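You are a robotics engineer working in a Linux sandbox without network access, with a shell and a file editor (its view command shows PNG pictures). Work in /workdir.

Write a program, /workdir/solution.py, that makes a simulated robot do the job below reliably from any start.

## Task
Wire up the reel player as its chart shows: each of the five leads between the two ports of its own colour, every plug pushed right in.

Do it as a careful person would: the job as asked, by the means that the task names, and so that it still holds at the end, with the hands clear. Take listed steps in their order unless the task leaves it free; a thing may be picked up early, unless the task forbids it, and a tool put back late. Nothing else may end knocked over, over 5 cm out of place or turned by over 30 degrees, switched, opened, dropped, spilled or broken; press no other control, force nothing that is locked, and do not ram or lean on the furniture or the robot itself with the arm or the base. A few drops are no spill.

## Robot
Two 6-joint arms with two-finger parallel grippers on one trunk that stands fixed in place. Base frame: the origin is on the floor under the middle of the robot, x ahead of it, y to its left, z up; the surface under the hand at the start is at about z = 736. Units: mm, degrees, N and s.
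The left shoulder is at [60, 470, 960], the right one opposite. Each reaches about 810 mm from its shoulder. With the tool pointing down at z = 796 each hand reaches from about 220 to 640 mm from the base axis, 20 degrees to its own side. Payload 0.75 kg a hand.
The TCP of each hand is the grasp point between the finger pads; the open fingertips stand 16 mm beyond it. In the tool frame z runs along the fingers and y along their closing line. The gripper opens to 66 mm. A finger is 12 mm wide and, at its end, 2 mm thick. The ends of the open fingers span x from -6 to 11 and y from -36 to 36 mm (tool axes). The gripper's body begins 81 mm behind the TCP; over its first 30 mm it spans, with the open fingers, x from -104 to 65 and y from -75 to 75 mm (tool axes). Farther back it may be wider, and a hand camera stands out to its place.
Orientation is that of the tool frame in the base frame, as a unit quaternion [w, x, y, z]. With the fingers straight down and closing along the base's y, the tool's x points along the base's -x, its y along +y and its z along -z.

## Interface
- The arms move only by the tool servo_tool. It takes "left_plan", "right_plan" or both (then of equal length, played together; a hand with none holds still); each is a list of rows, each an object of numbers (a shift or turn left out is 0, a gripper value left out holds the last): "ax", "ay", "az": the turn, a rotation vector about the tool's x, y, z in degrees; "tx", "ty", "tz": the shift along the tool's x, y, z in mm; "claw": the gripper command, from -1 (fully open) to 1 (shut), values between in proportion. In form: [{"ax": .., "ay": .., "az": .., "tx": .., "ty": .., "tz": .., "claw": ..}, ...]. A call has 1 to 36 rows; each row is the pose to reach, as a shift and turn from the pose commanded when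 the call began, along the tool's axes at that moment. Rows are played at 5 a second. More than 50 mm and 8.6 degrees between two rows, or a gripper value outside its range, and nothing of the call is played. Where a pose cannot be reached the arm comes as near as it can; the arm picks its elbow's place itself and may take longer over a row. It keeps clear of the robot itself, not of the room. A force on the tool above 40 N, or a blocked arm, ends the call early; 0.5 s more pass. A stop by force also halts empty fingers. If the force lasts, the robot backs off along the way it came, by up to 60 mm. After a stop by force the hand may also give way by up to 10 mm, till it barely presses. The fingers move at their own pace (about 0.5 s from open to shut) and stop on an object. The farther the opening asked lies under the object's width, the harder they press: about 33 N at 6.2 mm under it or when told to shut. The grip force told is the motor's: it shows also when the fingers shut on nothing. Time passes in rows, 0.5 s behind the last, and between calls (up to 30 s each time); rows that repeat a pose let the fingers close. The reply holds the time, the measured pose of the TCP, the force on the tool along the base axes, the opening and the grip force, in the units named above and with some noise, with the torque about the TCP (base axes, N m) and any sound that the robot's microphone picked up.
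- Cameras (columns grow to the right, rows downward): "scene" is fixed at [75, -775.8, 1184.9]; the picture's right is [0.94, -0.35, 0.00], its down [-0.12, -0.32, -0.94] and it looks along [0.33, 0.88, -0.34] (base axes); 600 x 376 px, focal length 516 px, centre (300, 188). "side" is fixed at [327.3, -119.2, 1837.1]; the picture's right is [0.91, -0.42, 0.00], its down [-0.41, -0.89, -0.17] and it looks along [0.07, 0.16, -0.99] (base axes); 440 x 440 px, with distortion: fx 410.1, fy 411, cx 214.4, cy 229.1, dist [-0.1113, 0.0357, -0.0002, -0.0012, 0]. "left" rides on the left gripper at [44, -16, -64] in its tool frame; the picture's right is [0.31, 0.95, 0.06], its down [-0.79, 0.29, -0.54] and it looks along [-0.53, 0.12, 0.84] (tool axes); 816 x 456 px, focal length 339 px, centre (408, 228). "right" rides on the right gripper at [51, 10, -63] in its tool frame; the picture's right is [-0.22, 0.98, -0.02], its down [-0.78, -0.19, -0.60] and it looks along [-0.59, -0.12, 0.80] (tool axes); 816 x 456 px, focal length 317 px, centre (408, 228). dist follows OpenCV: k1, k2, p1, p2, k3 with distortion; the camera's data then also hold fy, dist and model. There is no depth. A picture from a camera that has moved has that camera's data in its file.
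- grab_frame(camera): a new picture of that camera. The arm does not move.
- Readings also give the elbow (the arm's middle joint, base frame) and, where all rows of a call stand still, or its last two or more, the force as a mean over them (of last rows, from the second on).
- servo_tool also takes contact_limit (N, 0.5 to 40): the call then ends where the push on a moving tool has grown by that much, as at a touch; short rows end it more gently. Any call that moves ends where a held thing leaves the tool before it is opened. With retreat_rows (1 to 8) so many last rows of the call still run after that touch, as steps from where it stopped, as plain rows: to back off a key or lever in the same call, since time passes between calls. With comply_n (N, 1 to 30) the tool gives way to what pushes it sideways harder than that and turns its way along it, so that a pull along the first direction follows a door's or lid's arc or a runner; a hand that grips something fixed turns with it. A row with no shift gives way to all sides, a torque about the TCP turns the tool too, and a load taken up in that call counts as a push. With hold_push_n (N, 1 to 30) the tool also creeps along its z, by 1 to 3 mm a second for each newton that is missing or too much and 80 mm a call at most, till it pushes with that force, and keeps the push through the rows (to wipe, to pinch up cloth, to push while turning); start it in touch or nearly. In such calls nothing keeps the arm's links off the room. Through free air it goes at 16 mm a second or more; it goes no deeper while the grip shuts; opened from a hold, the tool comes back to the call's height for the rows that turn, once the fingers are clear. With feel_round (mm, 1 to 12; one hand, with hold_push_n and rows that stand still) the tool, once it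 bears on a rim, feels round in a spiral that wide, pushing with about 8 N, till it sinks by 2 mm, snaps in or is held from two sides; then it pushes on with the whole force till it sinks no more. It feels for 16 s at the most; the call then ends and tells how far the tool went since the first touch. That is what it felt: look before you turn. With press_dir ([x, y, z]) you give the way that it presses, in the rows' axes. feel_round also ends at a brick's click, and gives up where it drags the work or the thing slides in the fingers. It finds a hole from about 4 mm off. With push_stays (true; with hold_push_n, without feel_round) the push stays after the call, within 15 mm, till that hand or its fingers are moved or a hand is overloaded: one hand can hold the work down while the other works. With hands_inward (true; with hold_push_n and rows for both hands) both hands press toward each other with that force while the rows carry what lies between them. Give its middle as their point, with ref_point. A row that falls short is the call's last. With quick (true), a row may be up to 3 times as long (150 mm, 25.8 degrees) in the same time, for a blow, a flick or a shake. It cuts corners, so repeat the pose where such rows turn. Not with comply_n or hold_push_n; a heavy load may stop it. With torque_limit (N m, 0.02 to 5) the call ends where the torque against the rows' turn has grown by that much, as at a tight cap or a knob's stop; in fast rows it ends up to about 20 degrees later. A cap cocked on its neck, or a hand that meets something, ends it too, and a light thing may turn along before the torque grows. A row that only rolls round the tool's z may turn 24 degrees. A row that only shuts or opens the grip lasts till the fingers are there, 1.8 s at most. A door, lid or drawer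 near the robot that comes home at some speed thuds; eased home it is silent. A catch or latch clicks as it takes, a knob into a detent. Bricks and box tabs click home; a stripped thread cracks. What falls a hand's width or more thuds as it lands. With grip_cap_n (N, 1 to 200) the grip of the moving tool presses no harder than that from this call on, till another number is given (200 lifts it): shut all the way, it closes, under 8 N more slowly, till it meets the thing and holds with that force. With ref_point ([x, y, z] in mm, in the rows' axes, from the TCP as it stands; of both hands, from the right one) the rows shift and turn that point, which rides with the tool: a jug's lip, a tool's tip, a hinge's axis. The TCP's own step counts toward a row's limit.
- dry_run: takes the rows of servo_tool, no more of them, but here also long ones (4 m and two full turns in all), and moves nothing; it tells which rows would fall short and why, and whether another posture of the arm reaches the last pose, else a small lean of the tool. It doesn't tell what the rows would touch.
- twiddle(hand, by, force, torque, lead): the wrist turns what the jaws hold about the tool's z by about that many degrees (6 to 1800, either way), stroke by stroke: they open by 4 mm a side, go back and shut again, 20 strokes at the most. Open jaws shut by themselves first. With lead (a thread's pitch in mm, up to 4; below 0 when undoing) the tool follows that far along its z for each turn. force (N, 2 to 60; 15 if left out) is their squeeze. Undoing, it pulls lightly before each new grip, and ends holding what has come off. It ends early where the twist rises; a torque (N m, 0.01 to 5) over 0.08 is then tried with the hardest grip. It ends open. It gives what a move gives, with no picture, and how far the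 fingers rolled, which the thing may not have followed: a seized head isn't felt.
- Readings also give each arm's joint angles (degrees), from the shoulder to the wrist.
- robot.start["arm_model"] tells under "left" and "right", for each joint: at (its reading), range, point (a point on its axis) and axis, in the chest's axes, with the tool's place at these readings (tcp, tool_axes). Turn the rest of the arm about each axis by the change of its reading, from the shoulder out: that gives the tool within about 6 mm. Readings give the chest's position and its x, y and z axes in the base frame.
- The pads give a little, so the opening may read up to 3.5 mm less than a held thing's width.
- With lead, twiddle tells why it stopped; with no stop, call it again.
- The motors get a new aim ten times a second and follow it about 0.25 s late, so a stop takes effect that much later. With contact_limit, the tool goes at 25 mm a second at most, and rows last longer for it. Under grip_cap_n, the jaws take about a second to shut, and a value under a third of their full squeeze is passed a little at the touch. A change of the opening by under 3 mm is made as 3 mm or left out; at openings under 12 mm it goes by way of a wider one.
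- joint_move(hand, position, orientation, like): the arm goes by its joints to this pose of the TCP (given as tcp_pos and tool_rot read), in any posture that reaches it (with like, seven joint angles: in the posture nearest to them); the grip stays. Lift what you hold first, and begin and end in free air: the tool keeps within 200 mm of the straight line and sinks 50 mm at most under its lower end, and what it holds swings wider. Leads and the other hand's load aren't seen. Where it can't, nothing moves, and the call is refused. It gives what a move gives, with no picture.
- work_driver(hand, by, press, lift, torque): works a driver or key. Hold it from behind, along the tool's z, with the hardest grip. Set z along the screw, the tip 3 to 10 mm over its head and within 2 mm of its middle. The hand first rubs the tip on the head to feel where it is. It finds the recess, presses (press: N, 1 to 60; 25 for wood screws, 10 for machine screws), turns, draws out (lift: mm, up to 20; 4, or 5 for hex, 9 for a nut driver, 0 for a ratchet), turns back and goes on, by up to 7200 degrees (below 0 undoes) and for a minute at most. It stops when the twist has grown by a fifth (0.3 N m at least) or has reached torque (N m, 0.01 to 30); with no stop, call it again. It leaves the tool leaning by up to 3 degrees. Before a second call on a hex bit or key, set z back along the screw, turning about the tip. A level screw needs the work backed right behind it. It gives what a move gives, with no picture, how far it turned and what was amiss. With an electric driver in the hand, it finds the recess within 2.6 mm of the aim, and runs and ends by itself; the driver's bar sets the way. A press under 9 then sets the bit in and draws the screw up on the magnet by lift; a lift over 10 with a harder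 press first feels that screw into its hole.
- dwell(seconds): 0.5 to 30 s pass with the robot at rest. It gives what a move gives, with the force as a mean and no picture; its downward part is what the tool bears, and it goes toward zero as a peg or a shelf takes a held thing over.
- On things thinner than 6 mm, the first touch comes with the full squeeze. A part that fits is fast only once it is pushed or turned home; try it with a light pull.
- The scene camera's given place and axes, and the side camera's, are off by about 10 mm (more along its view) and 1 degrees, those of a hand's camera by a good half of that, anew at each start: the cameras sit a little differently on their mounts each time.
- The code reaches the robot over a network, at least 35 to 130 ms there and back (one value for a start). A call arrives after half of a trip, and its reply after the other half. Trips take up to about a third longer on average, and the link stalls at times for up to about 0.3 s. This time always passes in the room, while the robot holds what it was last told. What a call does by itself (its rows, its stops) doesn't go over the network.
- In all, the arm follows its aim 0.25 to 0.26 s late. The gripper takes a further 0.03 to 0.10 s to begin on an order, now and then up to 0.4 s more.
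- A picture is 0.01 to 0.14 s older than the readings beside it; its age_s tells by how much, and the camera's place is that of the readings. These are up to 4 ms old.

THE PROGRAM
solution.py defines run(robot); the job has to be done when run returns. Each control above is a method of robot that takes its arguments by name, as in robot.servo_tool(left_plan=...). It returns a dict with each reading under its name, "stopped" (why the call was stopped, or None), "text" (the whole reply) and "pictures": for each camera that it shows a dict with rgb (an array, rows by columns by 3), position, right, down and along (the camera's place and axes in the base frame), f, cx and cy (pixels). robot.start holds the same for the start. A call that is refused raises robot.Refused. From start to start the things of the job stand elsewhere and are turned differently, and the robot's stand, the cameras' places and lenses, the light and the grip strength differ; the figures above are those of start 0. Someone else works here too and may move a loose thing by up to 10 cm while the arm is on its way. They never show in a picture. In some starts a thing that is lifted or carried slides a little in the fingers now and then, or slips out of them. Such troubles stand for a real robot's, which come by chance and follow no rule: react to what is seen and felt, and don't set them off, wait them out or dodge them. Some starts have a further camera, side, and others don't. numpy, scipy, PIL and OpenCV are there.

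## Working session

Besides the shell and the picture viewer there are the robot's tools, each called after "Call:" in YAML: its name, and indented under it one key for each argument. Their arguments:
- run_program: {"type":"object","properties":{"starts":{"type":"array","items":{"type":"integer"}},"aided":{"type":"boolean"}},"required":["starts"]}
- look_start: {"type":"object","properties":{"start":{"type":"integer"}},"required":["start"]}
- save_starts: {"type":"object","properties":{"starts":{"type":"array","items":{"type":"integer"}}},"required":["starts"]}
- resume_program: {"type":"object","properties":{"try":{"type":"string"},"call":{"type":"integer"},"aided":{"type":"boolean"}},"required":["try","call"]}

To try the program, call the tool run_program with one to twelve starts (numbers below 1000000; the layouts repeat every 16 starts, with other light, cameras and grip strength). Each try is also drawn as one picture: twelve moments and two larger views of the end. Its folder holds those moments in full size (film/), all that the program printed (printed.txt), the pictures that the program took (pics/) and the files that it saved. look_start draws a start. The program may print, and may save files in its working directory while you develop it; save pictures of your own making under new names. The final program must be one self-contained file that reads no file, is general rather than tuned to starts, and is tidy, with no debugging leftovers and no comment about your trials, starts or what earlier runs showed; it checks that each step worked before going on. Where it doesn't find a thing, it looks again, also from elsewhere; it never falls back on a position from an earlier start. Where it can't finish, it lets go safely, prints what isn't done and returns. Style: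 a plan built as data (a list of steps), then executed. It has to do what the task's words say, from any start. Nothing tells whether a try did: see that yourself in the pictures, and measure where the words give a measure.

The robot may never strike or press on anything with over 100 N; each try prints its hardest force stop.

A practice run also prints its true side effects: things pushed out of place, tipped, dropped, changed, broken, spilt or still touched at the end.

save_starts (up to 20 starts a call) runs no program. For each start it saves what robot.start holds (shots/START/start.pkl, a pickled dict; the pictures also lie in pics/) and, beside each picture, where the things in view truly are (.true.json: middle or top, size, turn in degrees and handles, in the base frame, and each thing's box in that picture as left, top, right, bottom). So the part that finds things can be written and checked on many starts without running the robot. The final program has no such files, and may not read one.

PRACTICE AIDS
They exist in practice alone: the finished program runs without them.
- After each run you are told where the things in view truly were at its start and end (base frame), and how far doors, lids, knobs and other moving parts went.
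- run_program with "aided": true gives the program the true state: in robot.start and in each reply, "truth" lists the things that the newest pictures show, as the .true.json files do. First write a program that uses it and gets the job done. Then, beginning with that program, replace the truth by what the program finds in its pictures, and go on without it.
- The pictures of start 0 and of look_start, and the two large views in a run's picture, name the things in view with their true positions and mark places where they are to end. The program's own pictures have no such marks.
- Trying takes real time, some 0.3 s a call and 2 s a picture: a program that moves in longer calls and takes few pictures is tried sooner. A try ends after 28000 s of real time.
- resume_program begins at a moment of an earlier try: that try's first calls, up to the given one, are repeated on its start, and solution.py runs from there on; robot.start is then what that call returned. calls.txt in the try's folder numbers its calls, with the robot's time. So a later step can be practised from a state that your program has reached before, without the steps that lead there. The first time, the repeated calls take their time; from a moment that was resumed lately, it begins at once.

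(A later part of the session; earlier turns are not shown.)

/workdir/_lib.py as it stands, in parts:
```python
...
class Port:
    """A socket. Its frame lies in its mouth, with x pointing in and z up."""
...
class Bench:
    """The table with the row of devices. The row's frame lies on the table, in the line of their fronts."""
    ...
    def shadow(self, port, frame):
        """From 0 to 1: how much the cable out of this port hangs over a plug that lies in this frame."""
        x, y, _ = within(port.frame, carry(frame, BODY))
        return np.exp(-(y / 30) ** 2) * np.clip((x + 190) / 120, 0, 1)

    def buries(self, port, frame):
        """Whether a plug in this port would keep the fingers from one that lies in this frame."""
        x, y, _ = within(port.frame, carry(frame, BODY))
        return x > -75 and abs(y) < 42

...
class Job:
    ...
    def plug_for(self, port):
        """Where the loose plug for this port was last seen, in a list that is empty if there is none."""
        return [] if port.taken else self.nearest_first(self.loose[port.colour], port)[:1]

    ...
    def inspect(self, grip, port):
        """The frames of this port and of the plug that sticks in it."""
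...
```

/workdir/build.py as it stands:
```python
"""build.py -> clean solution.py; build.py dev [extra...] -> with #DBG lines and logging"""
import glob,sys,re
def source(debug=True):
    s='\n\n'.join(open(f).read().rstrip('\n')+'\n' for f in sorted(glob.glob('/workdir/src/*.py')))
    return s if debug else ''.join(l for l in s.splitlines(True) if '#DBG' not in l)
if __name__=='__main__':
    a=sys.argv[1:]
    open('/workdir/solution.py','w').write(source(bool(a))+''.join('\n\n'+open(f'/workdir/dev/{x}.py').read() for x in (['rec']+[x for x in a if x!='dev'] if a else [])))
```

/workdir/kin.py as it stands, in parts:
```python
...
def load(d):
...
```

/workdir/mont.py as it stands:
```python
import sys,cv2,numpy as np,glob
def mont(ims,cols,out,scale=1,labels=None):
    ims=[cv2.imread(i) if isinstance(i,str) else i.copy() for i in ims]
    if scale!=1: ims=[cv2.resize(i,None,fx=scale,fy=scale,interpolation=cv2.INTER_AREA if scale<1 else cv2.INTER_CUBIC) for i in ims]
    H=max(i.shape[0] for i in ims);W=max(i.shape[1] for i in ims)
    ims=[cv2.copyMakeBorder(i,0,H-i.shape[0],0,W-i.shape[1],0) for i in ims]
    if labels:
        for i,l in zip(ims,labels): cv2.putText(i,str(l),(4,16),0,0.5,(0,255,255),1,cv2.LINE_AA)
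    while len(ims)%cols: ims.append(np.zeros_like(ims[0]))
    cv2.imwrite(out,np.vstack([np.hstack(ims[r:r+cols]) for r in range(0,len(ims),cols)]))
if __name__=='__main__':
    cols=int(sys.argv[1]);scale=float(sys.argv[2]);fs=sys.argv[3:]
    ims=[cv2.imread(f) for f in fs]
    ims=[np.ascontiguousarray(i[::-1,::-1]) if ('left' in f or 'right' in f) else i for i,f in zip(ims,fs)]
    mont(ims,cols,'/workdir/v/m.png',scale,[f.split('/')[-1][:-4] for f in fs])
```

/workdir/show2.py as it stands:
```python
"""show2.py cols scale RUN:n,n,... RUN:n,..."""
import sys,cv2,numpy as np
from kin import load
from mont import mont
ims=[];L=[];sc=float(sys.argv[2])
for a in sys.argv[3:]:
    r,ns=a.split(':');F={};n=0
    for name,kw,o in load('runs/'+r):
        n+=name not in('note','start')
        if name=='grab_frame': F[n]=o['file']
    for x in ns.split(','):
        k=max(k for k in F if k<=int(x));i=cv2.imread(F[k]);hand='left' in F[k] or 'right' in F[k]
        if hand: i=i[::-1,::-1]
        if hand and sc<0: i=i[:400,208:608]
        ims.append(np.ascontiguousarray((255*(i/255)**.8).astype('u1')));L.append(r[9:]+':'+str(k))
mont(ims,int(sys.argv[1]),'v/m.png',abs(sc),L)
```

```bash
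cd /workdir && grep -E "STEP|SETBACK|RELAY|lies|second|shut" runs/025_start9609/dbg.txt | cut -c1-105 | grep -v STEP | head -70
```

```text
[7 902s]  second 0.84 0.54 0.84 [-129.5 85.4 58.3 -143.6 38.0 -89.5]
[20 922s]  RELAY drag right -10 [-118.1 93.8] [-147.0 -60.8 -72.0] [-198.5 -174.7]
[31 943s]  shut 0.0 -17.0 [2.8 0.0 -5.3 -0.0 0.4 -0.3]
[31 943s] SETBACK the fingers shut on nothing
[42 962s]  second 0.77 0.58 0.74 [-116.4 92.5 10.8 -143.0 -22.2 104.6]
[55 982s]  RELAY drag left -10 [-103.1 102.5] [-149.0 -9.8 60.0] [-239.4 -96.1]
[67 1008s]  shut 0.0 -17.0 [1.3 0.0 -2.1 0.0 0.7 0.2]
[67 1008s] SETBACK the fingers shut on nothing
[79 1032s]  second 0.88 0.62 0.76 [-116.3 92.9 9.5 -143.2 -23.7 107.2]
[98 1062s]  lies [-116.4 91.8 7.8 -142.7 -24.7 107.7]
[109 1088s]  shut 9.2 -7.8 [-1.5 0.0 -2.2 -0.0 1.6 83.9]
[114 1093s] SETBACK a pose is out of reach
[164 1166s]  second 0.80 0.79 0.81 [-95.5 -304.8 5.3 -8.1 -5.7 10.9]
[182 1193s]  lies [-94.8 -305.0 5.6 -7.1 -1.3 2.0]
[192 1209s]  shut 11.5 -0.3 [0.5 0.0 0.3 0.0 1.4 -10.1]
[239 1268s]  second 0.88 0.65 0.81 [-37.0 -180.8 5.3 -69.1 -30.0 27.1]
[251 1286s]  RELAY drag right -10 [-42.6 -166.3] [-131.0 -79.8 -162.0] [-249.3 -62.5]
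[263 1316s]  shut 2.9 -8.9 [4.7 0.0 -5.6 0.0 0.4 0.4]
[281 1346s]  second 0.78 0.81 0.93 [-61.2 -138.2 3.1 -31.9 -21.9 13.7]
[299 1369s]  lies [-61.5 -139.0 5.2 -34.2 -13.2 33.8]
[309 1385s]  shut 11.4 -0.4 [0.8 0.0 -0.4 0.0 1.5 33.2]
[360 1447s]  second 0.70 0.55 0.65 [-57.0 102.7 9.9 -117.2 2.5 24.0]
[372 1462s]  RELAY drag left -10 [-48.8 118.7] [-117.0 28.2 84.0] [-165.2 -22.4]
[381 1482s]  shut 0.0 -17.0 [1.8 0.0 -1.2 0.0 0.6 0.4]
[381 1482s] SETBACK the fingers shut on nothing
[391 1500s]  second 0.83 0.52 0.75 [-76.7 89.8 41.7 -125.0 12.2 11.3]
[409 1529s]  lies [-76.7 89.8 41.7 -125.0 12.2 11.3]
[409 1529s] SETBACK the plug is not where it was seen
[417 1544s]  second 0.68 0.48 0.61 [-56.0 100.2 2.8 -112.3 -25.5 -22.9]
[429 1560s]  RELAY drag left -10 [-49.8 115.2] [-105.0 76.2 -138.0] [-166.2 46.4]
[439 1585s]  shut 0.0 -17.0 [-0.5 0.0 -0.9 0.0 -0.1 -0.1]
[439 1585s] SETBACK the fingers shut on nothing
[467 1632s]  second 0.80 0.42 0.78 [-73.7 112.1 9.7 -133.9 -20.7 -58.5]
[479 1647s]  RELAY drag left -10 [-62.0 124.2] [-117.0 62.2 -120.0] [-171.4 21.6]
[489 1671s]  shut 0.0 -17.0 [-0.4 0.0 -0.9 0.0 -0.1 -0.1]
[489 1671s] SETBACK the fingers shut on nothing
[499 1690s]  second 0.84 0.62 0.84 [-78.0 109.7 8.9 -139.2 -22.4 -66.2]
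[511 1704s]  RELAY drag left 20 [-65.4 120.6] [-120.0 -14.8 -60.0] [-158.1 -93.0]
[520 1726s]  shut 2.0 -15.0 [-0.3 0.0 -1.1 0.0 0.1 -0.1]
[551 1782s]  second 0.78 0.46 0.57 [-71.4 145.0 21.2 167.3 36.6 95.1]
[563 1799s]  RELAY drag left 5 [-57.3 141.8] [-141.0 20.2 -126.0] [-229.0 -46.5]
[573 1823s]  shut 1.9 -15.1 [0.4 0.0 -0.9 0.0 -0.1 -0.1]
[593 1854s]  second 0.82 0.83 0.93 [-156.2 101.6 6.5 141.7 -20.5 25.9]
[612 1887s]  lies [-156.7 101.4 6.5 141.5 -18.8 24.7]
[616 1894s] SETBACK a pose is out of reach
[624 1914s]  second 0.86 0.73 0.92 [-156.1 101.4 6.5 141.7 -19.8 28.4]
[637 1934s]  RELAY drag left -10 [-142.8 90.9] [-133.0 9.2 -156.0] [-205.5 -47.3]
[647 1961s]  shut 1.2 -15.8 [-0.0 0.0 -0.9 0.0 -0.0 -0.3]
[647 1961s] SETBACK the fingers shut on nothing
[675 2011s]  second 0.81 0.67 0.86 [-146.3 93.5 10.2 141.8 -15.2 -27.8]
[694 2044s]  lies [-146.1 93.3 9.4 141.1 -15.2 -26.0]
[705 2070s]  shut 9.2 -7.8 [0.7 0.0 -1.0 0.0 0.4 -0.9]
[710 2074s] SETBACK a pose is out of reach
[764 2153s]  second 0.82 0.55 0.80 [-143.8 126.7 9.7 -129.6 1.7 75.8]
[783 2185s]  lies [-143.3 126.4 9.1 -128.9 -1.0 75.9]
[794 2211s]  shut 9.3 -7.7 [-0.4 0.0 -3.5 0.0 -1.1 50.6]
[799 2216s] SETBACK the plug sits badly in the fingers
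[856 2298s]  second 0.96 0.86 0.87 [-150.8 111.6 9.6 -101.0 2.3 91.8]
[869 2318s]  lies [-149.9 111.0 7.7 -100.1 -0.4 90.7]
[869 2318s]  RELAY left 0 -13 18 [-104.0 26.2]
[880 2344s]  shut 9.1 -7.9 [0.1 0.0 -3.1 0.0 0.0 65.4]
[908 2385s]  second 0.83 0.56 0.79 [-102.2 70.0 15.5 -58.9 0.9 -28.9]
[926 2411s]  lies [-98.9 71.1 8.5 -58.3 -0.2 -102.0]
[937 2437s]  shut 9.2 -7.8 [-0.9 0.0 -2.9 0.0 -0.5 -77.1]
[948 2457s] SETBACK another lead came up with the plug
```

```bash
cd /workdir && python3 show2.py 3 0.53 025_start9609:31,67,114,360,439,520,551,593,647,764,856,908
```

```text
pic count 165 166Traceback (most recent call last):
  File "/workdir/show2.py", line 10, in <module>
    if name=='grab_frame': F[n]=o['file']
                                ~^^^^^^^^
KeyError: 'file'
```

View /workdir/v/m.png

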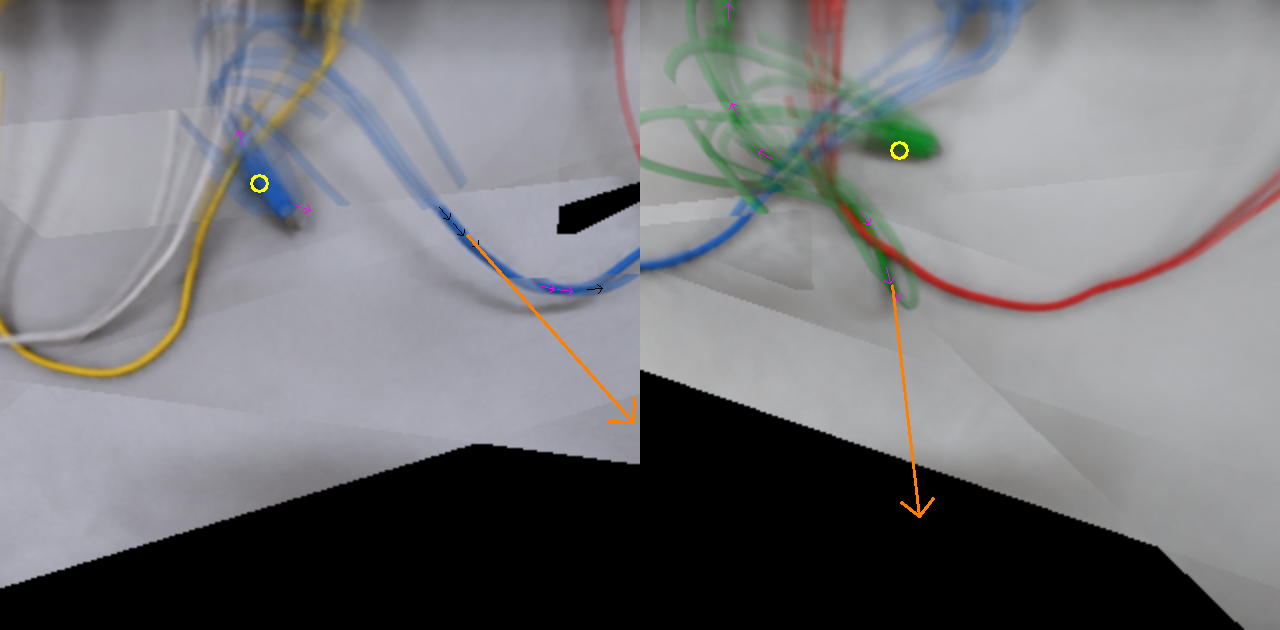

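```bash
cd /workdir && grep -n -A14 "def load" kin.py; ls runs/025_start9609/pics | grep -v json | head -5
```

```text
6:def load(d):
7-    f=open(d+'/log.pkl','rb');L=[]
8-    while 1:
9-        try: L.append(pickle.load(f))
10-        except EOFError: break
11-    fs=[x for x in sorted(glob.glob(d+'/pics/*.png'),key=lambda x:int(os.path.basename(x).split('_')[0])) if not os.path.basename(x).startswith('000')]
12-    g=[l for l in L if l[0]=='grab_frame']
13-    if len(g)==len(fs):
14-        for l,x in zip(g,fs): l[2]['file']=x
15-    else: print('pic count',len(g),len(fs))
16-    return L
17-class Kin:
18-    def __init__(s,m):
19-        s.at=np.radians(m['at'])[J6];s.pt=np.array(m['point'])[J6]+[0,0,960];s.ax=np.array(m['axis'])[J6];s.ax/=np.linalg.norm(s.ax,axis=1)[:,None]
20-        s.p=np.array(m['tcp'])+[0,0,960];u,_,v=np.linalg.svd(np.array(m['tool_axes']).T);s.R=u@v
1003_right.png
1020_right.png
1023_right.png
1027_right.png
1030_right.png
```

```bash
cd /workdir && sed -i "13i\    if len(fs)==len(g)+1: fs=fs[1:]" kin.py && python3 show2.py 3 0.53 025_start9609:31,67,114,360,439,520,551,593,647,764,856,908
```

```text
(no output)
```

View /workdir/v/m.png

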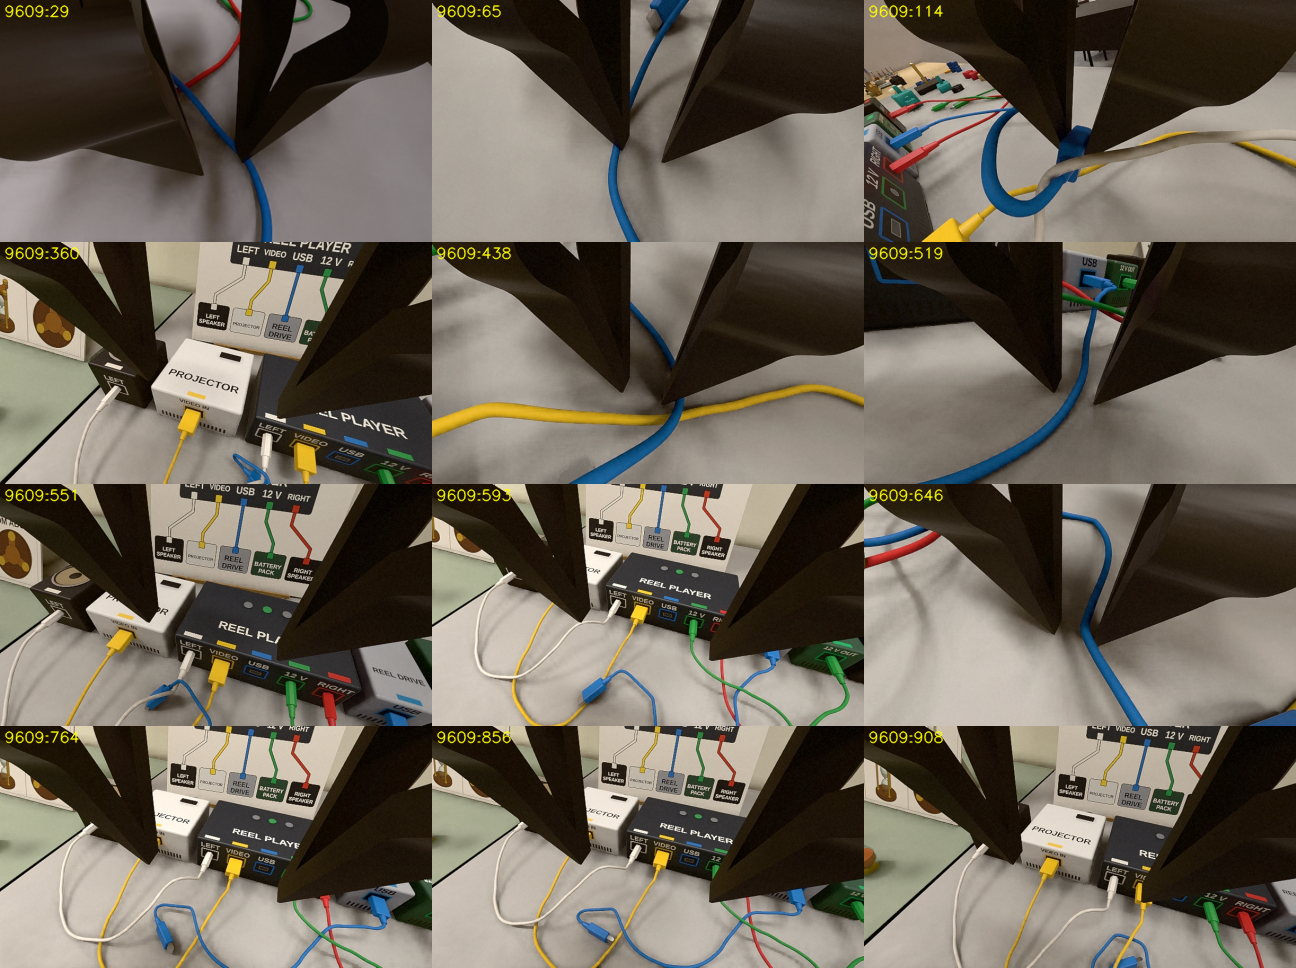

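```bash
cd /workdir && cat > d32.py <<'E'
from off import *
import inspect,textwrap,re
src=textwrap.dedent(inspect.getsource(Job.order))
def mk(w):
    g=dict(vars(_lib));exec(re.sub(r'shade = [\d.]+ \*','shade = %s *'%w,src),g);return g['order']
seen={}
for d in sorted(glob.glob('runs/02[234]_*')): seen[int(d.split('start')[1])%16]=d
for k,d in sorted(seen.items()):
    N={};loose=None
    for n,kw,o in load(d):
        if n=='note' and 'cal' in kw: N=kw
        if n=='note' and loose is None and any(kw.get('loose',{}).values()): loose=kw['loose']
    J=Job.__new__(Job);J.bench=B=Bench([Port(*p) for p in N['ports']]);J.loose=loose;out=[]
    for w in(1.5,10):
        O=mk(w)(J);s=''
        for i,p in enumerate(O):
            s+=' %s%d'%(p.colour[0].upper() if not B.kinds[p.colour].round else p.colour[0],B.ports.index(p))
            for q in O[i+1:]:
                for f in J.plug_for(q):
                    if B.buries(p,f): s+='!%d'%B.ports.index(q)
                    elif B.shadow(p,f)>.5: s+='~%d'%B.ports.index(q)
        out.append('%-40s'%s)
    print('%2d'%k,*out,sep='|')
E
OPENBLAS_NUM_THREADS=1 python3 d32.py; python3 show2.py 3 0.53 024_start9609:366,441,583,619,630,680
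```

```text
Traceback (most recent call last):
  File "/workdir/d32.py", line 15, in <module>
    O=mk(w)(J);s=''
      ~~^^^
  File "/workdir/d32.py", line 5, in mk
    g=dict(vars(_lib));exec(re.sub(r'shade = [\d.]+ \*','shade = %s *'%w,src),g);return g['order']
                ^^^^
NameError: name '_lib' is not defined
```

View /workdir/v/m.png

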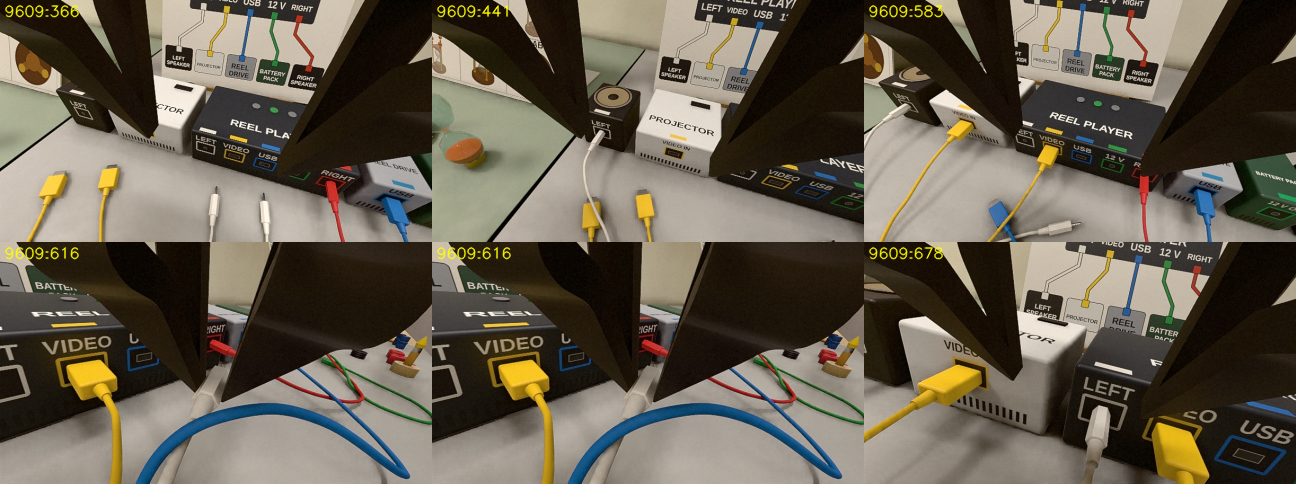

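```bash
cd /workdir && ls && wc -l src/* && cat src/70_job*
```

```text
_lib.py
b3.py
base.py
build.py
c1.py
c10.py
c11.py
c12.py
c13.py
c14.py
c15.py
c2.py
c3.py
c4.py
c5.py
c6.py
c7.py
c8.py
c9.py
d1.py
d10.py
d11.py
d12.py
d13.py
d14.py
d15.py
d16.py
d17.py
d18.py
d19.py
d2.py
d20.py
d21.py
d22.py
d23.py
d24.py
d25.py
d26.py
d27.py
d28.py
d29.py
d3.py
d30.py
d31.py
d32.py
d4.py
d5.py
d6.py
d7.py
d8.py
d9.py
dev
e.py
ed.py
fing.pkl
kin.py
lg
mkres.py
mont.py
names.py
off.py
old
pics
plot.py
runs
shots
show.py
show2.py
slides.py
sm
solution.py
src
start0
tx.py
v
  158 src/10_geometry.py
   72 src/20_pictures.py
   65 src/25_fingers.py
  107 src/30_ports.py
  112 src/35_calibration.py
  197 src/40_plugs.py
  149 src/45_spotting.py
  169 src/50_arm.py
  107 src/55_bench.py
  328 src/60_handling.py
  443 src/70_job.py
 1907 total
# ---------------------------------------------------------------- the job

# Poses of the left hand, mirrored for the right one: x, y, z, yaw, pitch, roll.
PARKED = (330, 330, 1000)
FINGER_LOOKOUTS = ((340, 150, 830), (320, 60, 850), (330, 240, 850))
PORT_LOOKOUTS = (
    (350, 260, 930, 10, 15, 0), (380, 250, 890, -30, 25, -15), (370, 170, 900, 25, 35, 15),
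    (400, 110, 880, 20, 40, -20), (370, 130, 960, -5, 5, 0), (400, 60, 880, -30, 35, 15),
    (400, 0, 880, -10, 45, 0), (420, 120, 850, 0, 45, 0), (420, 270, 860, 10, 25, 10))
# The same, in the frame of the outermost port that is known so far.
END_LOOKOUTS = (
    (-115, 0, 90, 0, 25, 0), (-125, 15, 105, 20, 30, 10), (-120, 20, 95, 35, 30, -10), (-140, 35, 110, 25, 25, 0))
# Looks at the table: how far before the row, how far along it from its right end, yaw, height.
SURVEY = tuple((200 if k % 2 else 120, part, 0, 190) for k, part in enumerate(np.linspace(0.92, 0.04, 8)))
SEARCH = SURVEY + tuple((out, part, yaw, 160) for out, yaw in ((60, 25), (170, -25)) for part in np.linspace(0, 0.9, 5))
LEAD_LOOKS = ((110, -45), (190, 0), (120, 60), (200, 110))  # how far before the row, and along it from a plug
BOTTOMED, LATCHED = 0.5, 2.5  # a plug that stands out by less is right in, or at least past its click
ENOUGH_PUSHES, MOST_PUSHES = 3, 5  # on a plug that gives no click


class Job:
    def __init__(self, robot):
        self.arms = [Arm(robot, name) for name in ("left", "right")]
        self.arms[0].twin, self.arms[1].twin = self.arms[::-1]
        self.hands, self.bench = [], None
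        self.loose = {colour: [] for colour in COLOURS}  # where plugs were last seen lying
        self.mirages = []  # where a closer look showed no plug
        self.table_views = []
        self.port = None  # the port that is being worked on
        self.checked = set()  # ports whose plugs have been seen right in since a lead was last handled

    def clear_hands(self, but=None):
        for arm in self.arms:
            if arm is not but and distance(arm.tool, arm.mirrored(*PARKED)) > 30:
                for hand in self.hands:
                    if hand.arm is arm:
                        hand.rise()
                arm.travel(arm.mirrored(*PARKED), FULL_OPENING)

    def use(self, hand):
        self.clear_hands(but=hand.arm)
        return hand

    def look_from(self, arm, stand, frame=pose()):
        self.clear_hands(but=arm)
        arm.travel(frame @ arm.mirrored(*stand), FULL_OPENING)
        return arm.look()

    def find_fingers(self, arm):
        for stand in FINGER_LOOKOUTS:
            views = [self.look_from(arm, stand)]
            for opening in (44, 22, 12):
                arm.set_fingers(opening)
                views.append(arm.look())
            mount = locate_camera(views, arm.told_mount)
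            if mount is not None:
                arm.mount = mount
                return
        raise Setback("the fingers don't show in the pictures")

    def follow_row(self, arm, sightings):
        """Adds sightings of the outermost port on this arm's side, and looks past it till no further one shows."""
        last = None
        while len(ports := gather_ports(sightings)) > 2:
            x, y, _ = ports[0].frame[:3, 3] - ports[-1].frame[:3, 3]
            end = ports[::arm.side][0].frame @ pose(yaw=np.degrees(np.arctan2(-x, y)))
            if last is not None and arm.side * within(last, end[:3, 3])[1] < 50:
                break
            for stand in END_LOOKOUTS:
                if arm.ease(end @ arm.mirrored(*stand)) > 0:
                    sightings += sight_ports(self.look_from(arm, stand, end))
            last = end

    def find_ports(self):
        sightings = []
        for arm in self.arms[::-1]:
            views = [self.look_from(arm, stand) for stand in PORT_LOOKOUTS]
            arm.tint = colour_cast(views)
            sightings += [seen for view in views for seen in sight_ports(view)]
        for arm in self.arms:
            self.follow_row(arm, sightings)
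        ports = gather_ports(sightings)
        if len(ports) < 2 * len(COLOURS):
            raise Setback("not all ports were seen")
        if not calibrate(self.arms, ports):
            raise Setback("the sightings of the ports don't agree")
        self.bench = Bench(ports)
        self.hands = [Hand(arm, self.bench) for arm in self.arms]
        dbg('cal', [len(p.sightings) for p in ports], self.bench.scale, six(ports[4].frame)) #DBG
        REC.note(cal=[(a.correction, a.mount, a.tint) for a in self.arms], ports=[(p.colour, p.frame) for p in ports], scale=self.bench.scale) #DBG

    def look_over(self, place, yaw=0, height=190):
        """A picture of the table round a place, by the hand on that side."""
        hand = self.use(self.hands[int(place[1] < 0)])
        view = hand.look_at(pose(place, angles(self.bench.row)[0] + yaw), 5, height)
        self.table_views.append(view)
        return view

    def table_place(self, out, part):
        return carry(self.bench.row, (-out, self.bench.right + part * (self.bench.left - self.bench.right), 0))

    def find_plugs(self):
        views = [self.look_over(self.table_place(out, part), *how) for out, part, *how in SURVEY]
        for colour in COLOURS:
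            matches = distinct([match for view in views for match in self.bench.loose_plugs(view, colour)])
            self.loose[colour] = [match.frame for match in matches if self.bench.kinds[colour].believes(match)][:2]
            dbg(colour, brief(self.bench, matches)) #DBG

    def nearest_first(self, frames, port):
        """Plugs of one lead, first the one that lies on this port's side."""
        toward = port.frame[:3, 3] - self.bench.mate(port).frame[:3, 3]
        return sorted(frames, key=lambda frame: -frame[:3, 3] @ toward)

    def plug_for(self, port):
        """Where the loose plug for this port was last seen, in a list that is empty if there is none."""
        return [] if port.taken else self.nearest_first(self.loose[port.colour], port)[:1]

    def spot_plug(self, port, expected):
        """Looks over the table, first where it is expected, till the loose plug for this port shows; else None."""
        known = self.nearest_first(self.loose[port.colour], port)
        looks = [(self.table_place(out, part), *how) for out, part, *how in SEARCH]
        looks = [(carry(expected, BODY),)] + sorted(looks, key=lambda look: distance(pose(look[0]), expected))
        kind, wanted = self.bench.kinds[port.colour], 1 if self.bench.mate(port).taken else 2
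        matches, self.table_views = [], []

        def near(match, frames, reach):
            return any(distance(match.frame, frame) < reach for frame in frames)

        for look in looks:
            with contextlib.suppress(Setback):
                matches = distinct(matches + self.bench.loose_plugs(self.look_over(*look), port.colour, known))
            dbg(' spot', brief(self.bench, matches)) #DBG
            sure = [match for match in matches
                    if (kind.believes(match) or near(match, [expected], 6)) and not near(match, self.mirages, 8)]
            if len(sure) >= wanted or any(near(match, [expected], 20) for match in sure):
                break
        if not matches:
            return None
        matches = sorted(sure or matches, key=lambda match: (
            near(match, self.mirages, 8), distance(match.frame, expected) / 1000 - match.support))
        frames = self.nearest_first([match.frame for match in matches[:wanted]], port)
        frames += [frame for frame in known[::-1] if distance(frame, frames[0]) > 30]
        self.loose[port.colour] = frames[:wanted]
        return next(match for match in matches if match.frame is frames[0])

    def find_plug(self, port):
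        """Where the loose plug for this port is now. A second picture tells whether it rests on other leads."""
        expected, *_ = *self.plug_for(port), port.frame @ pose((-100, 0, -35))
        match = self.spot_plug(port, expected)
        if match is None:
            self.drag_out(expected, port)
            raise Setback("no loose plug is to be seen")
        kind, row, place = self.bench.kinds[port.colour], self.bench.row, carry(match.frame, BODY)
        side = np.sign((place - match.views[0].camera[:3, 3]) @ row[:3, 1])
        views = [match.views[0], self.look_over(place + row[:3, :3] @ [20, 65 * side, 0])]
        flat, lifted = kind.fit(views, match.frame, (2, 1.5, 1.5, 12, 3, 4)), raised_plug(views, kind, match.frame)
        dbg(' second', '%.2f %.2f %.2f' % (match.support, flat.support, lifted.support), six(between(row, lifted.frame))) #DBG
        return lifted.frame if lifted.support > max(flat.support + 0.1, 0.55) else match.frame

    def measure_plug(self, grip, frame, port):
        exact = self.use(grip.hand).measure_plug(grip.kind, frame, grip.pitch)
        if exact is None:
            self.mirages.append(frame)
            port.misses += 1
            port.awkward = port.misses % 2 == 0
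            raise Setback("the plug is not where it was seen")
        return exact

    def grips(self, colour, hands=None, pitches=range(10, 51, 5), places=BODY_GRIPS, leans=LEANS):
        kind = self.bench.kinds[colour]
        choices = itertools.product(hands or self.hands, pitches, places, leans if kind.round else [0])
        return [Grip(hand, kind, pitch, along, -hand.arm.side * lean) for hand, pitch, along, lean in choices]

    def best_grip(self, colour, *frames, port=None, **choices):
        return max(self.grips(colour, **choices), key=lambda grip: grip.merit(*frames, port=port))

    def spot_for(self, grip, port, near):
        """A free place on the table that this grip reaches, if possible one from which the plug can go to its port."""
        rated = [(onward.merit(port=port), onward) for onward in self.grips(port.colour, places=BODY_GRIPS[:1])]
        good = [onward for merit, onward in rated if merit > max(merit for merit, _ in rated) - 12]
        spots = []
        for spot in self.bench.free_spots(self.table_views, port.colour, near):
            if len(spots) < 80 and grip.comfort(spot) > 2:
                if any(onward.comfort(spot @ pose(yaw=-15), spot @ pose(yaw=15)) > 8 for onward in good):
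                    return spot
                spots.append(spot)
        if not spots:
            raise Setback("there is no place to lay the plug down")
        return min(spots, key=lambda spot: distance(spot, port.frame))

    def pick_up(self, grip, frame, port):
        """Lifts a loose plug. If another lead comes with it, it is put down, to be taken from the other side."""
        hand, toward = grip.hand, np.sign(within(level(frame), port.frame[:3, 3])[1])
        port.awkward = True
        hand.part_cables(grip, frame, -toward if port.snags % 2 else toward)
        hand.take(grip, frame)
        port.awkward = False
        hand.lift()
        if not hand.measure_hold():
            port.snags += 1
            if port.snags % 3:
                self.put_down(hand, port)
                raise Setback("another lead came up with the plug")

    def put_down(self, hand, port):
        self.loose[port.colour][:1] = [hand.spot_below()]
        hand.put_down()

    def ways_to_drag(self, plug, port):
        """The merit, grip, start and end of each pull on the cable of a plug. Further pulls take hold farther back."""
        bench, wanted = self.bench, 30 + 70 * (port.drags % 3)
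        for hold, way, crowded in cable_holds(self.table_views[-6:], port.colour, bench.before_row(320, 5, 150), plug):
            haul = bench.haul(plug, hold, way)
            merit = -100 * crowded - abs(way - wanted) / 10 - 10 * unit(haul) @ bench.row[:3, 0]
            grips = self.grips(port.colour, pitches=(-10, 5, 20), places=[CABLE_GRIP], leans=[0])
            for grip, turn in itertools.product(grips, (0, 180)) if bench.is_open(hold[:3, 3] + haul) else ():
                start = raised(hold, grip.kind.height / 2 - 4) @ pose(yaw=turn)
                if (comfort := grip.comfort(start, pose(haul) @ start)) > 2:
                    room = grip.hand.clearance(grip.tool(start), grip.opening)
                    yield merit + 2 * min(comfort, 10) + min(room, 20), grip, start, pose(haul) @ start

    def drag_out(self, frame, port):
        """Draws a plug that the fingers can't get at into the open by its cable."""
        row, plug = self.bench.row, carry(frame, BODY)
        along, mate = within(row, [plug, self.bench.mate(port).frame[:3, 3]])[:, 1]
        for out, shift in LEAD_LOOKS:
            self.look_over(carry(row, (-out, along + shift * np.sign(mate - along), 0)))
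        options = list(self.ways_to_drag(plug, port))
        port.drags += 1
        if not options:
            raise Setback("neither the plug nor its cable can be reached")
        _, grip, start, end = max(options, key=lambda option: option[0])
        dbg(' RELAY drag', grip.hand.arm.name, grip.pitch, within(row, plug)[:2], six(between(row, start))[[0, 1, 3]], six(between(row, end))[:2]) #DBG
        self.use(grip.hand).drag(grip, start, end)
        self.loose[port.colour][:1] = [pose(50 * unit(end[:3, 3] - plug)) @ frame]

    def shift_plug(self, frame, port):
        """Lays a plug that is hard to take, in the way or too far from its port down in a better place."""
        choices = dict(pitches=range(-20, 51, 10), leans=[0])
        grip = self.best_grip(port.colour, frame, **choices)
        if not port.awkward and grip.comfort(frame) > 8:
            halfway = pose((frame[:3, 3] + carry(port.frame, (-140, 0, -35))) / 2)
            self.look_over(halfway[:3, 3])
            frame = self.measure_plug(grip, frame, port)
            grip = self.best_grip(port.colour, frame, hands=[grip.hand], **choices)
        if port.awkward or grip.comfort(frame) <= 8:
            port.awkward = False
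            self.drag_out(frame, port)
            return
        spot = self.spot_for(grip, port, halfway)
        dbg(' RELAY', grip.hand.arm.name, grip.pitch, grip.along, '%.0f' % grip.comfort(frame), six(between(self.bench.row, spot))[:2]) #DBG
        self.pick_up(grip, frame, port)
        grip.hand.carry_over(grip.tool(spot))
        self.put_down(grip.hand, port)

    def make_room(self, port):
        """Moves the loose plugs away that a plug in this port would shut in."""
        for other in self.bench.ports:
            if other is not port and any(self.bench.buries(port, frame) for frame in self.plug_for(other)):
                self.port = other
                self.checked.clear()
                if self.bench.buries(port, frame := self.find_plug(other)):
                    self.shift_plug(frame, other)

    def plug_in(self, port):
        for _ in range(3):
            frame = self.find_plug(port)
            port.awkward |= frame[:3, 0] @ port.frame[:3, 0] < -0.4 and port.drags < 2  # it points away from the row
            grip = self.best_grip(port.colour, frame, port=port)
            if grip.comfort(frame, port=port) > 4 and not port.awkward:
                hand = self.use(grip.hand)
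                socket = hand.measure_port(port, grip.pitch)
                frame = self.measure_plug(grip, frame, port)
                grip = self.best_grip(port.colour, frame, port=port, hands=[hand])
                if grip.comfort(frame, port=port) > 0:
                    break
            self.shift_plug(frame, port)
        else:
            raise Setback("the plug can't be brought within reach")
        dbg(' grip', hand.arm.name, grip.pitch, grip.along, grip.lean, '%.0f %.0f' % (grip.comfort(frame, port=port), grip.merit(frame, port=port))) #DBG
        self.pick_up(grip, frame, port)
        hand.check_hold(socket)
        hand.carry_over(hand.holding(socket @ pose((-grip.kind.tip - 25, 0, 0))))
        hand.measure_hold()
        port.pressed, port.pushes = False, 0
        self.push_in(hand, port, socket)
        del self.loose[port.colour][0]

    def push_in(self, hand, port, socket):
        port.taken = False
        port.pressed |= hand.insert(socket, PUSHES[1:2] if port.pressed else PUSHES)
        port.taken = True
        port.pushes += 1
        hand.let_go()

    def inspect(self, grip, port):
        """The frames of this port and of the plug that sticks in it."""
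        kind, hand = grip.kind, self.use(grip.hand)
        views, sightings = hand.look_at_port(port, min(grip.pitch, 25))
        if sightings:
            port.taken = False
            raise Setback("the plug has come out")
        socket = frame_behind_plug(port, views, [-kind.edge_image(view) for view in views], self.bench.scale)
        guesses = (pose(), pose((-kind.tip / 2, 0, 0)), pose(pitch=12) @ pose((-kind.tip, 0, 0)))
        roll = 20 if kind.round else 2
        matches = [kind.fit(views, socket @ guess, (2, slack, slack, roll, 1 + 3 * slack, 1 + 3 * slack))
                   for guess, slack in zip(guesses, (0.1, 0.1, 2.0))]
        match = max(matches, key=lambda match: match.support - 0.1 * (match is matches[-1]))
        dbg(' seated', port.colour, hand.arm.name, six(between(socket, match.frame)), '%.2f %.2f' % (match.support, match.visible), within(port.frame, socket[:3, 3])) #DBG
        if match.support < 0.3:
            raise Setback("neither the port nor a plug in it is to be seen")
        return socket, match.frame

    def connect(self, port):
        """Sees to it that a plug is right in this port."""
        if port in self.checked:
            return
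        self.port = port
        if not port.taken:
            self.checked.clear()
            self.plug_in(port)
        grip = self.best_grip(port.colour, port=port)
        for _ in range(MOST_PUSHES):
            socket, frame = self.inspect(grip, port)
            gap = -within(socket, frame[:3, 3])[0]
            port.pressed = gap < LATCHED and (port.pressed or gap < BOTTOMED or port.pushes > ENOUGH_PUSHES)
            if port.pressed and gap < BOTTOMED + 0.3 * port.pushes:
                self.checked.add(port)
                return
            self.checked -= {other for other in self.checked if distance(other.frame, port.frame) < 60}
            grip.hand.arm.travel(grip.tool(frame, grip.lean, up=22), grip.opening)
            grip.hand.take(grip, frame, grip.lean)
            self.push_in(grip.hand, port, socket)
        raise Setback("the plug does not go right in")

    def recover(self):
        """Empties the hands: a plug is left in its port if it sticks there, else it is laid on the table."""
        for hand in self.hands:
            with contextlib.suppress(Setback):
                if hand.held is not None:
                    depth, *across = hand.tip(self.port.frame)
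                    self.port.taken = depth > ENTERED and np.linalg.norm(across) < 5
                    if not self.port.taken:
                        self.set_aside(hand, self.port)
            with contextlib.suppress(Setback):
                if hand.grip:
                    hand.let_go()

    def set_aside(self, hand, port):
        with contextlib.suppress(Setback):
            if hand.holds_something():
                hand.lift()
                hand.carry_over(hand.grip.tool(self.spot_for(hand.grip, port, hand.arm.tool)))
        self.loose[port.colour][:1] = [hand.spot_below()]
        if hand.holds_something():
            hand.put_down()

    def order(self):
        """The ports in an order in which a plugged lead covers few loose plugs and does not cross itself.
        Flat plugs come early, before other cables can tip them over."""
        plugs = {port: self.plug_for(port) for port in self.bench.ports}

        def hindrance(port):
            shade = 1.5 * self.bench.kinds[port.colour].round
            shade += sum(self.bench.shadow(port, frame) + 2 * self.bench.buries(port, frame)
                         for other in plugs if other is not port for frame in plugs[other])
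            for frame in plugs[port]:
                way = within(port.frame, frame[:3, 3])[1]
                shade += abs(way) / 1000
                for other in plugs.get(self.bench.mate(port), ()):
                    shade += 3 * (0 < within(port.frame, other[:3, 3])[1] / way < 1)
            return shade

        ports = []
        while plugs:
            ports.append(min(plugs, key=hindrance))
            del plugs[ports[-1]]
        return ports


# ---------------------------------------------------------------- the plan


@dataclass
class Step:
    title: str
    action: object
    arguments: tuple = ()
    tries: int = 2
    needed: bool = True


def survey_plan(job):
    return [*(Step(f"steady the {arm.name} arm", arm.rest) for arm in job.arms),
            *(Step(f"find the {arm.name} fingers", job.find_fingers, (arm,)) for arm in job.arms),
            Step("find the ports", job.find_ports)]


def wiring_plan(job):
    """Each port is connected, and then all are gone over till none has needed a hand."""
    def name(port):
        return f"port {job.bench.ports.index(port) + 1} from the left"

    def connect(port):
        return Step(f"plug the {port.colour} lead into {name(port)}", job.connect, (port,), tries=3)

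    plan = []
    for port in job.order():
        plan += [Step(f"make room under {name(port)}", job.make_room, (port,), needed=False), connect(port)]
    return plan + [connect(port) for port in 3 * job.bench.ports]


def execute(plan, job):
    """Runs the steps, each again after a setback; gives the reason for each one that is not done."""
    undone = {}
    for step in plan:
        for _ in range(step.tries):
            if step.needed and not any(a in job.checked for a in step.arguments): dbg('STEP', *[job.bench.ports.index(a) if isinstance(a, Port) else '' for a in step.arguments], step.title[:18]) #DBG
            if job.bench: REC.note(taken=[p.taken for p in job.bench.ports], loose=job.loose) #DBG
            try:
                step.action(*step.arguments)
                undone.pop(step.title, None)
                break
            except Setback as setback:
                dbg('SETBACK', setback) #DBG
                if step.needed:
                    undone[step.title] = str(setback)
                job.recover()
    return undone


def run(robot):
    robot = Rec(robot) #DBG
    job = Job(robot)
    undone = execute(survey_plan(job), job)
    if job.bench:
        execute([Step("find the plugs", job.find_plugs, needed=False)], job)
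        undone |= execute(wiring_plan(job), job)
    else:
        undone["plug in the five leads"] = "the ports were not found"
    undone |= execute([Step("clear the hands", job.clear_hands)], job)
    for title, reason in undone.items():
        print(f"Not done: {title} ({reason})")
```

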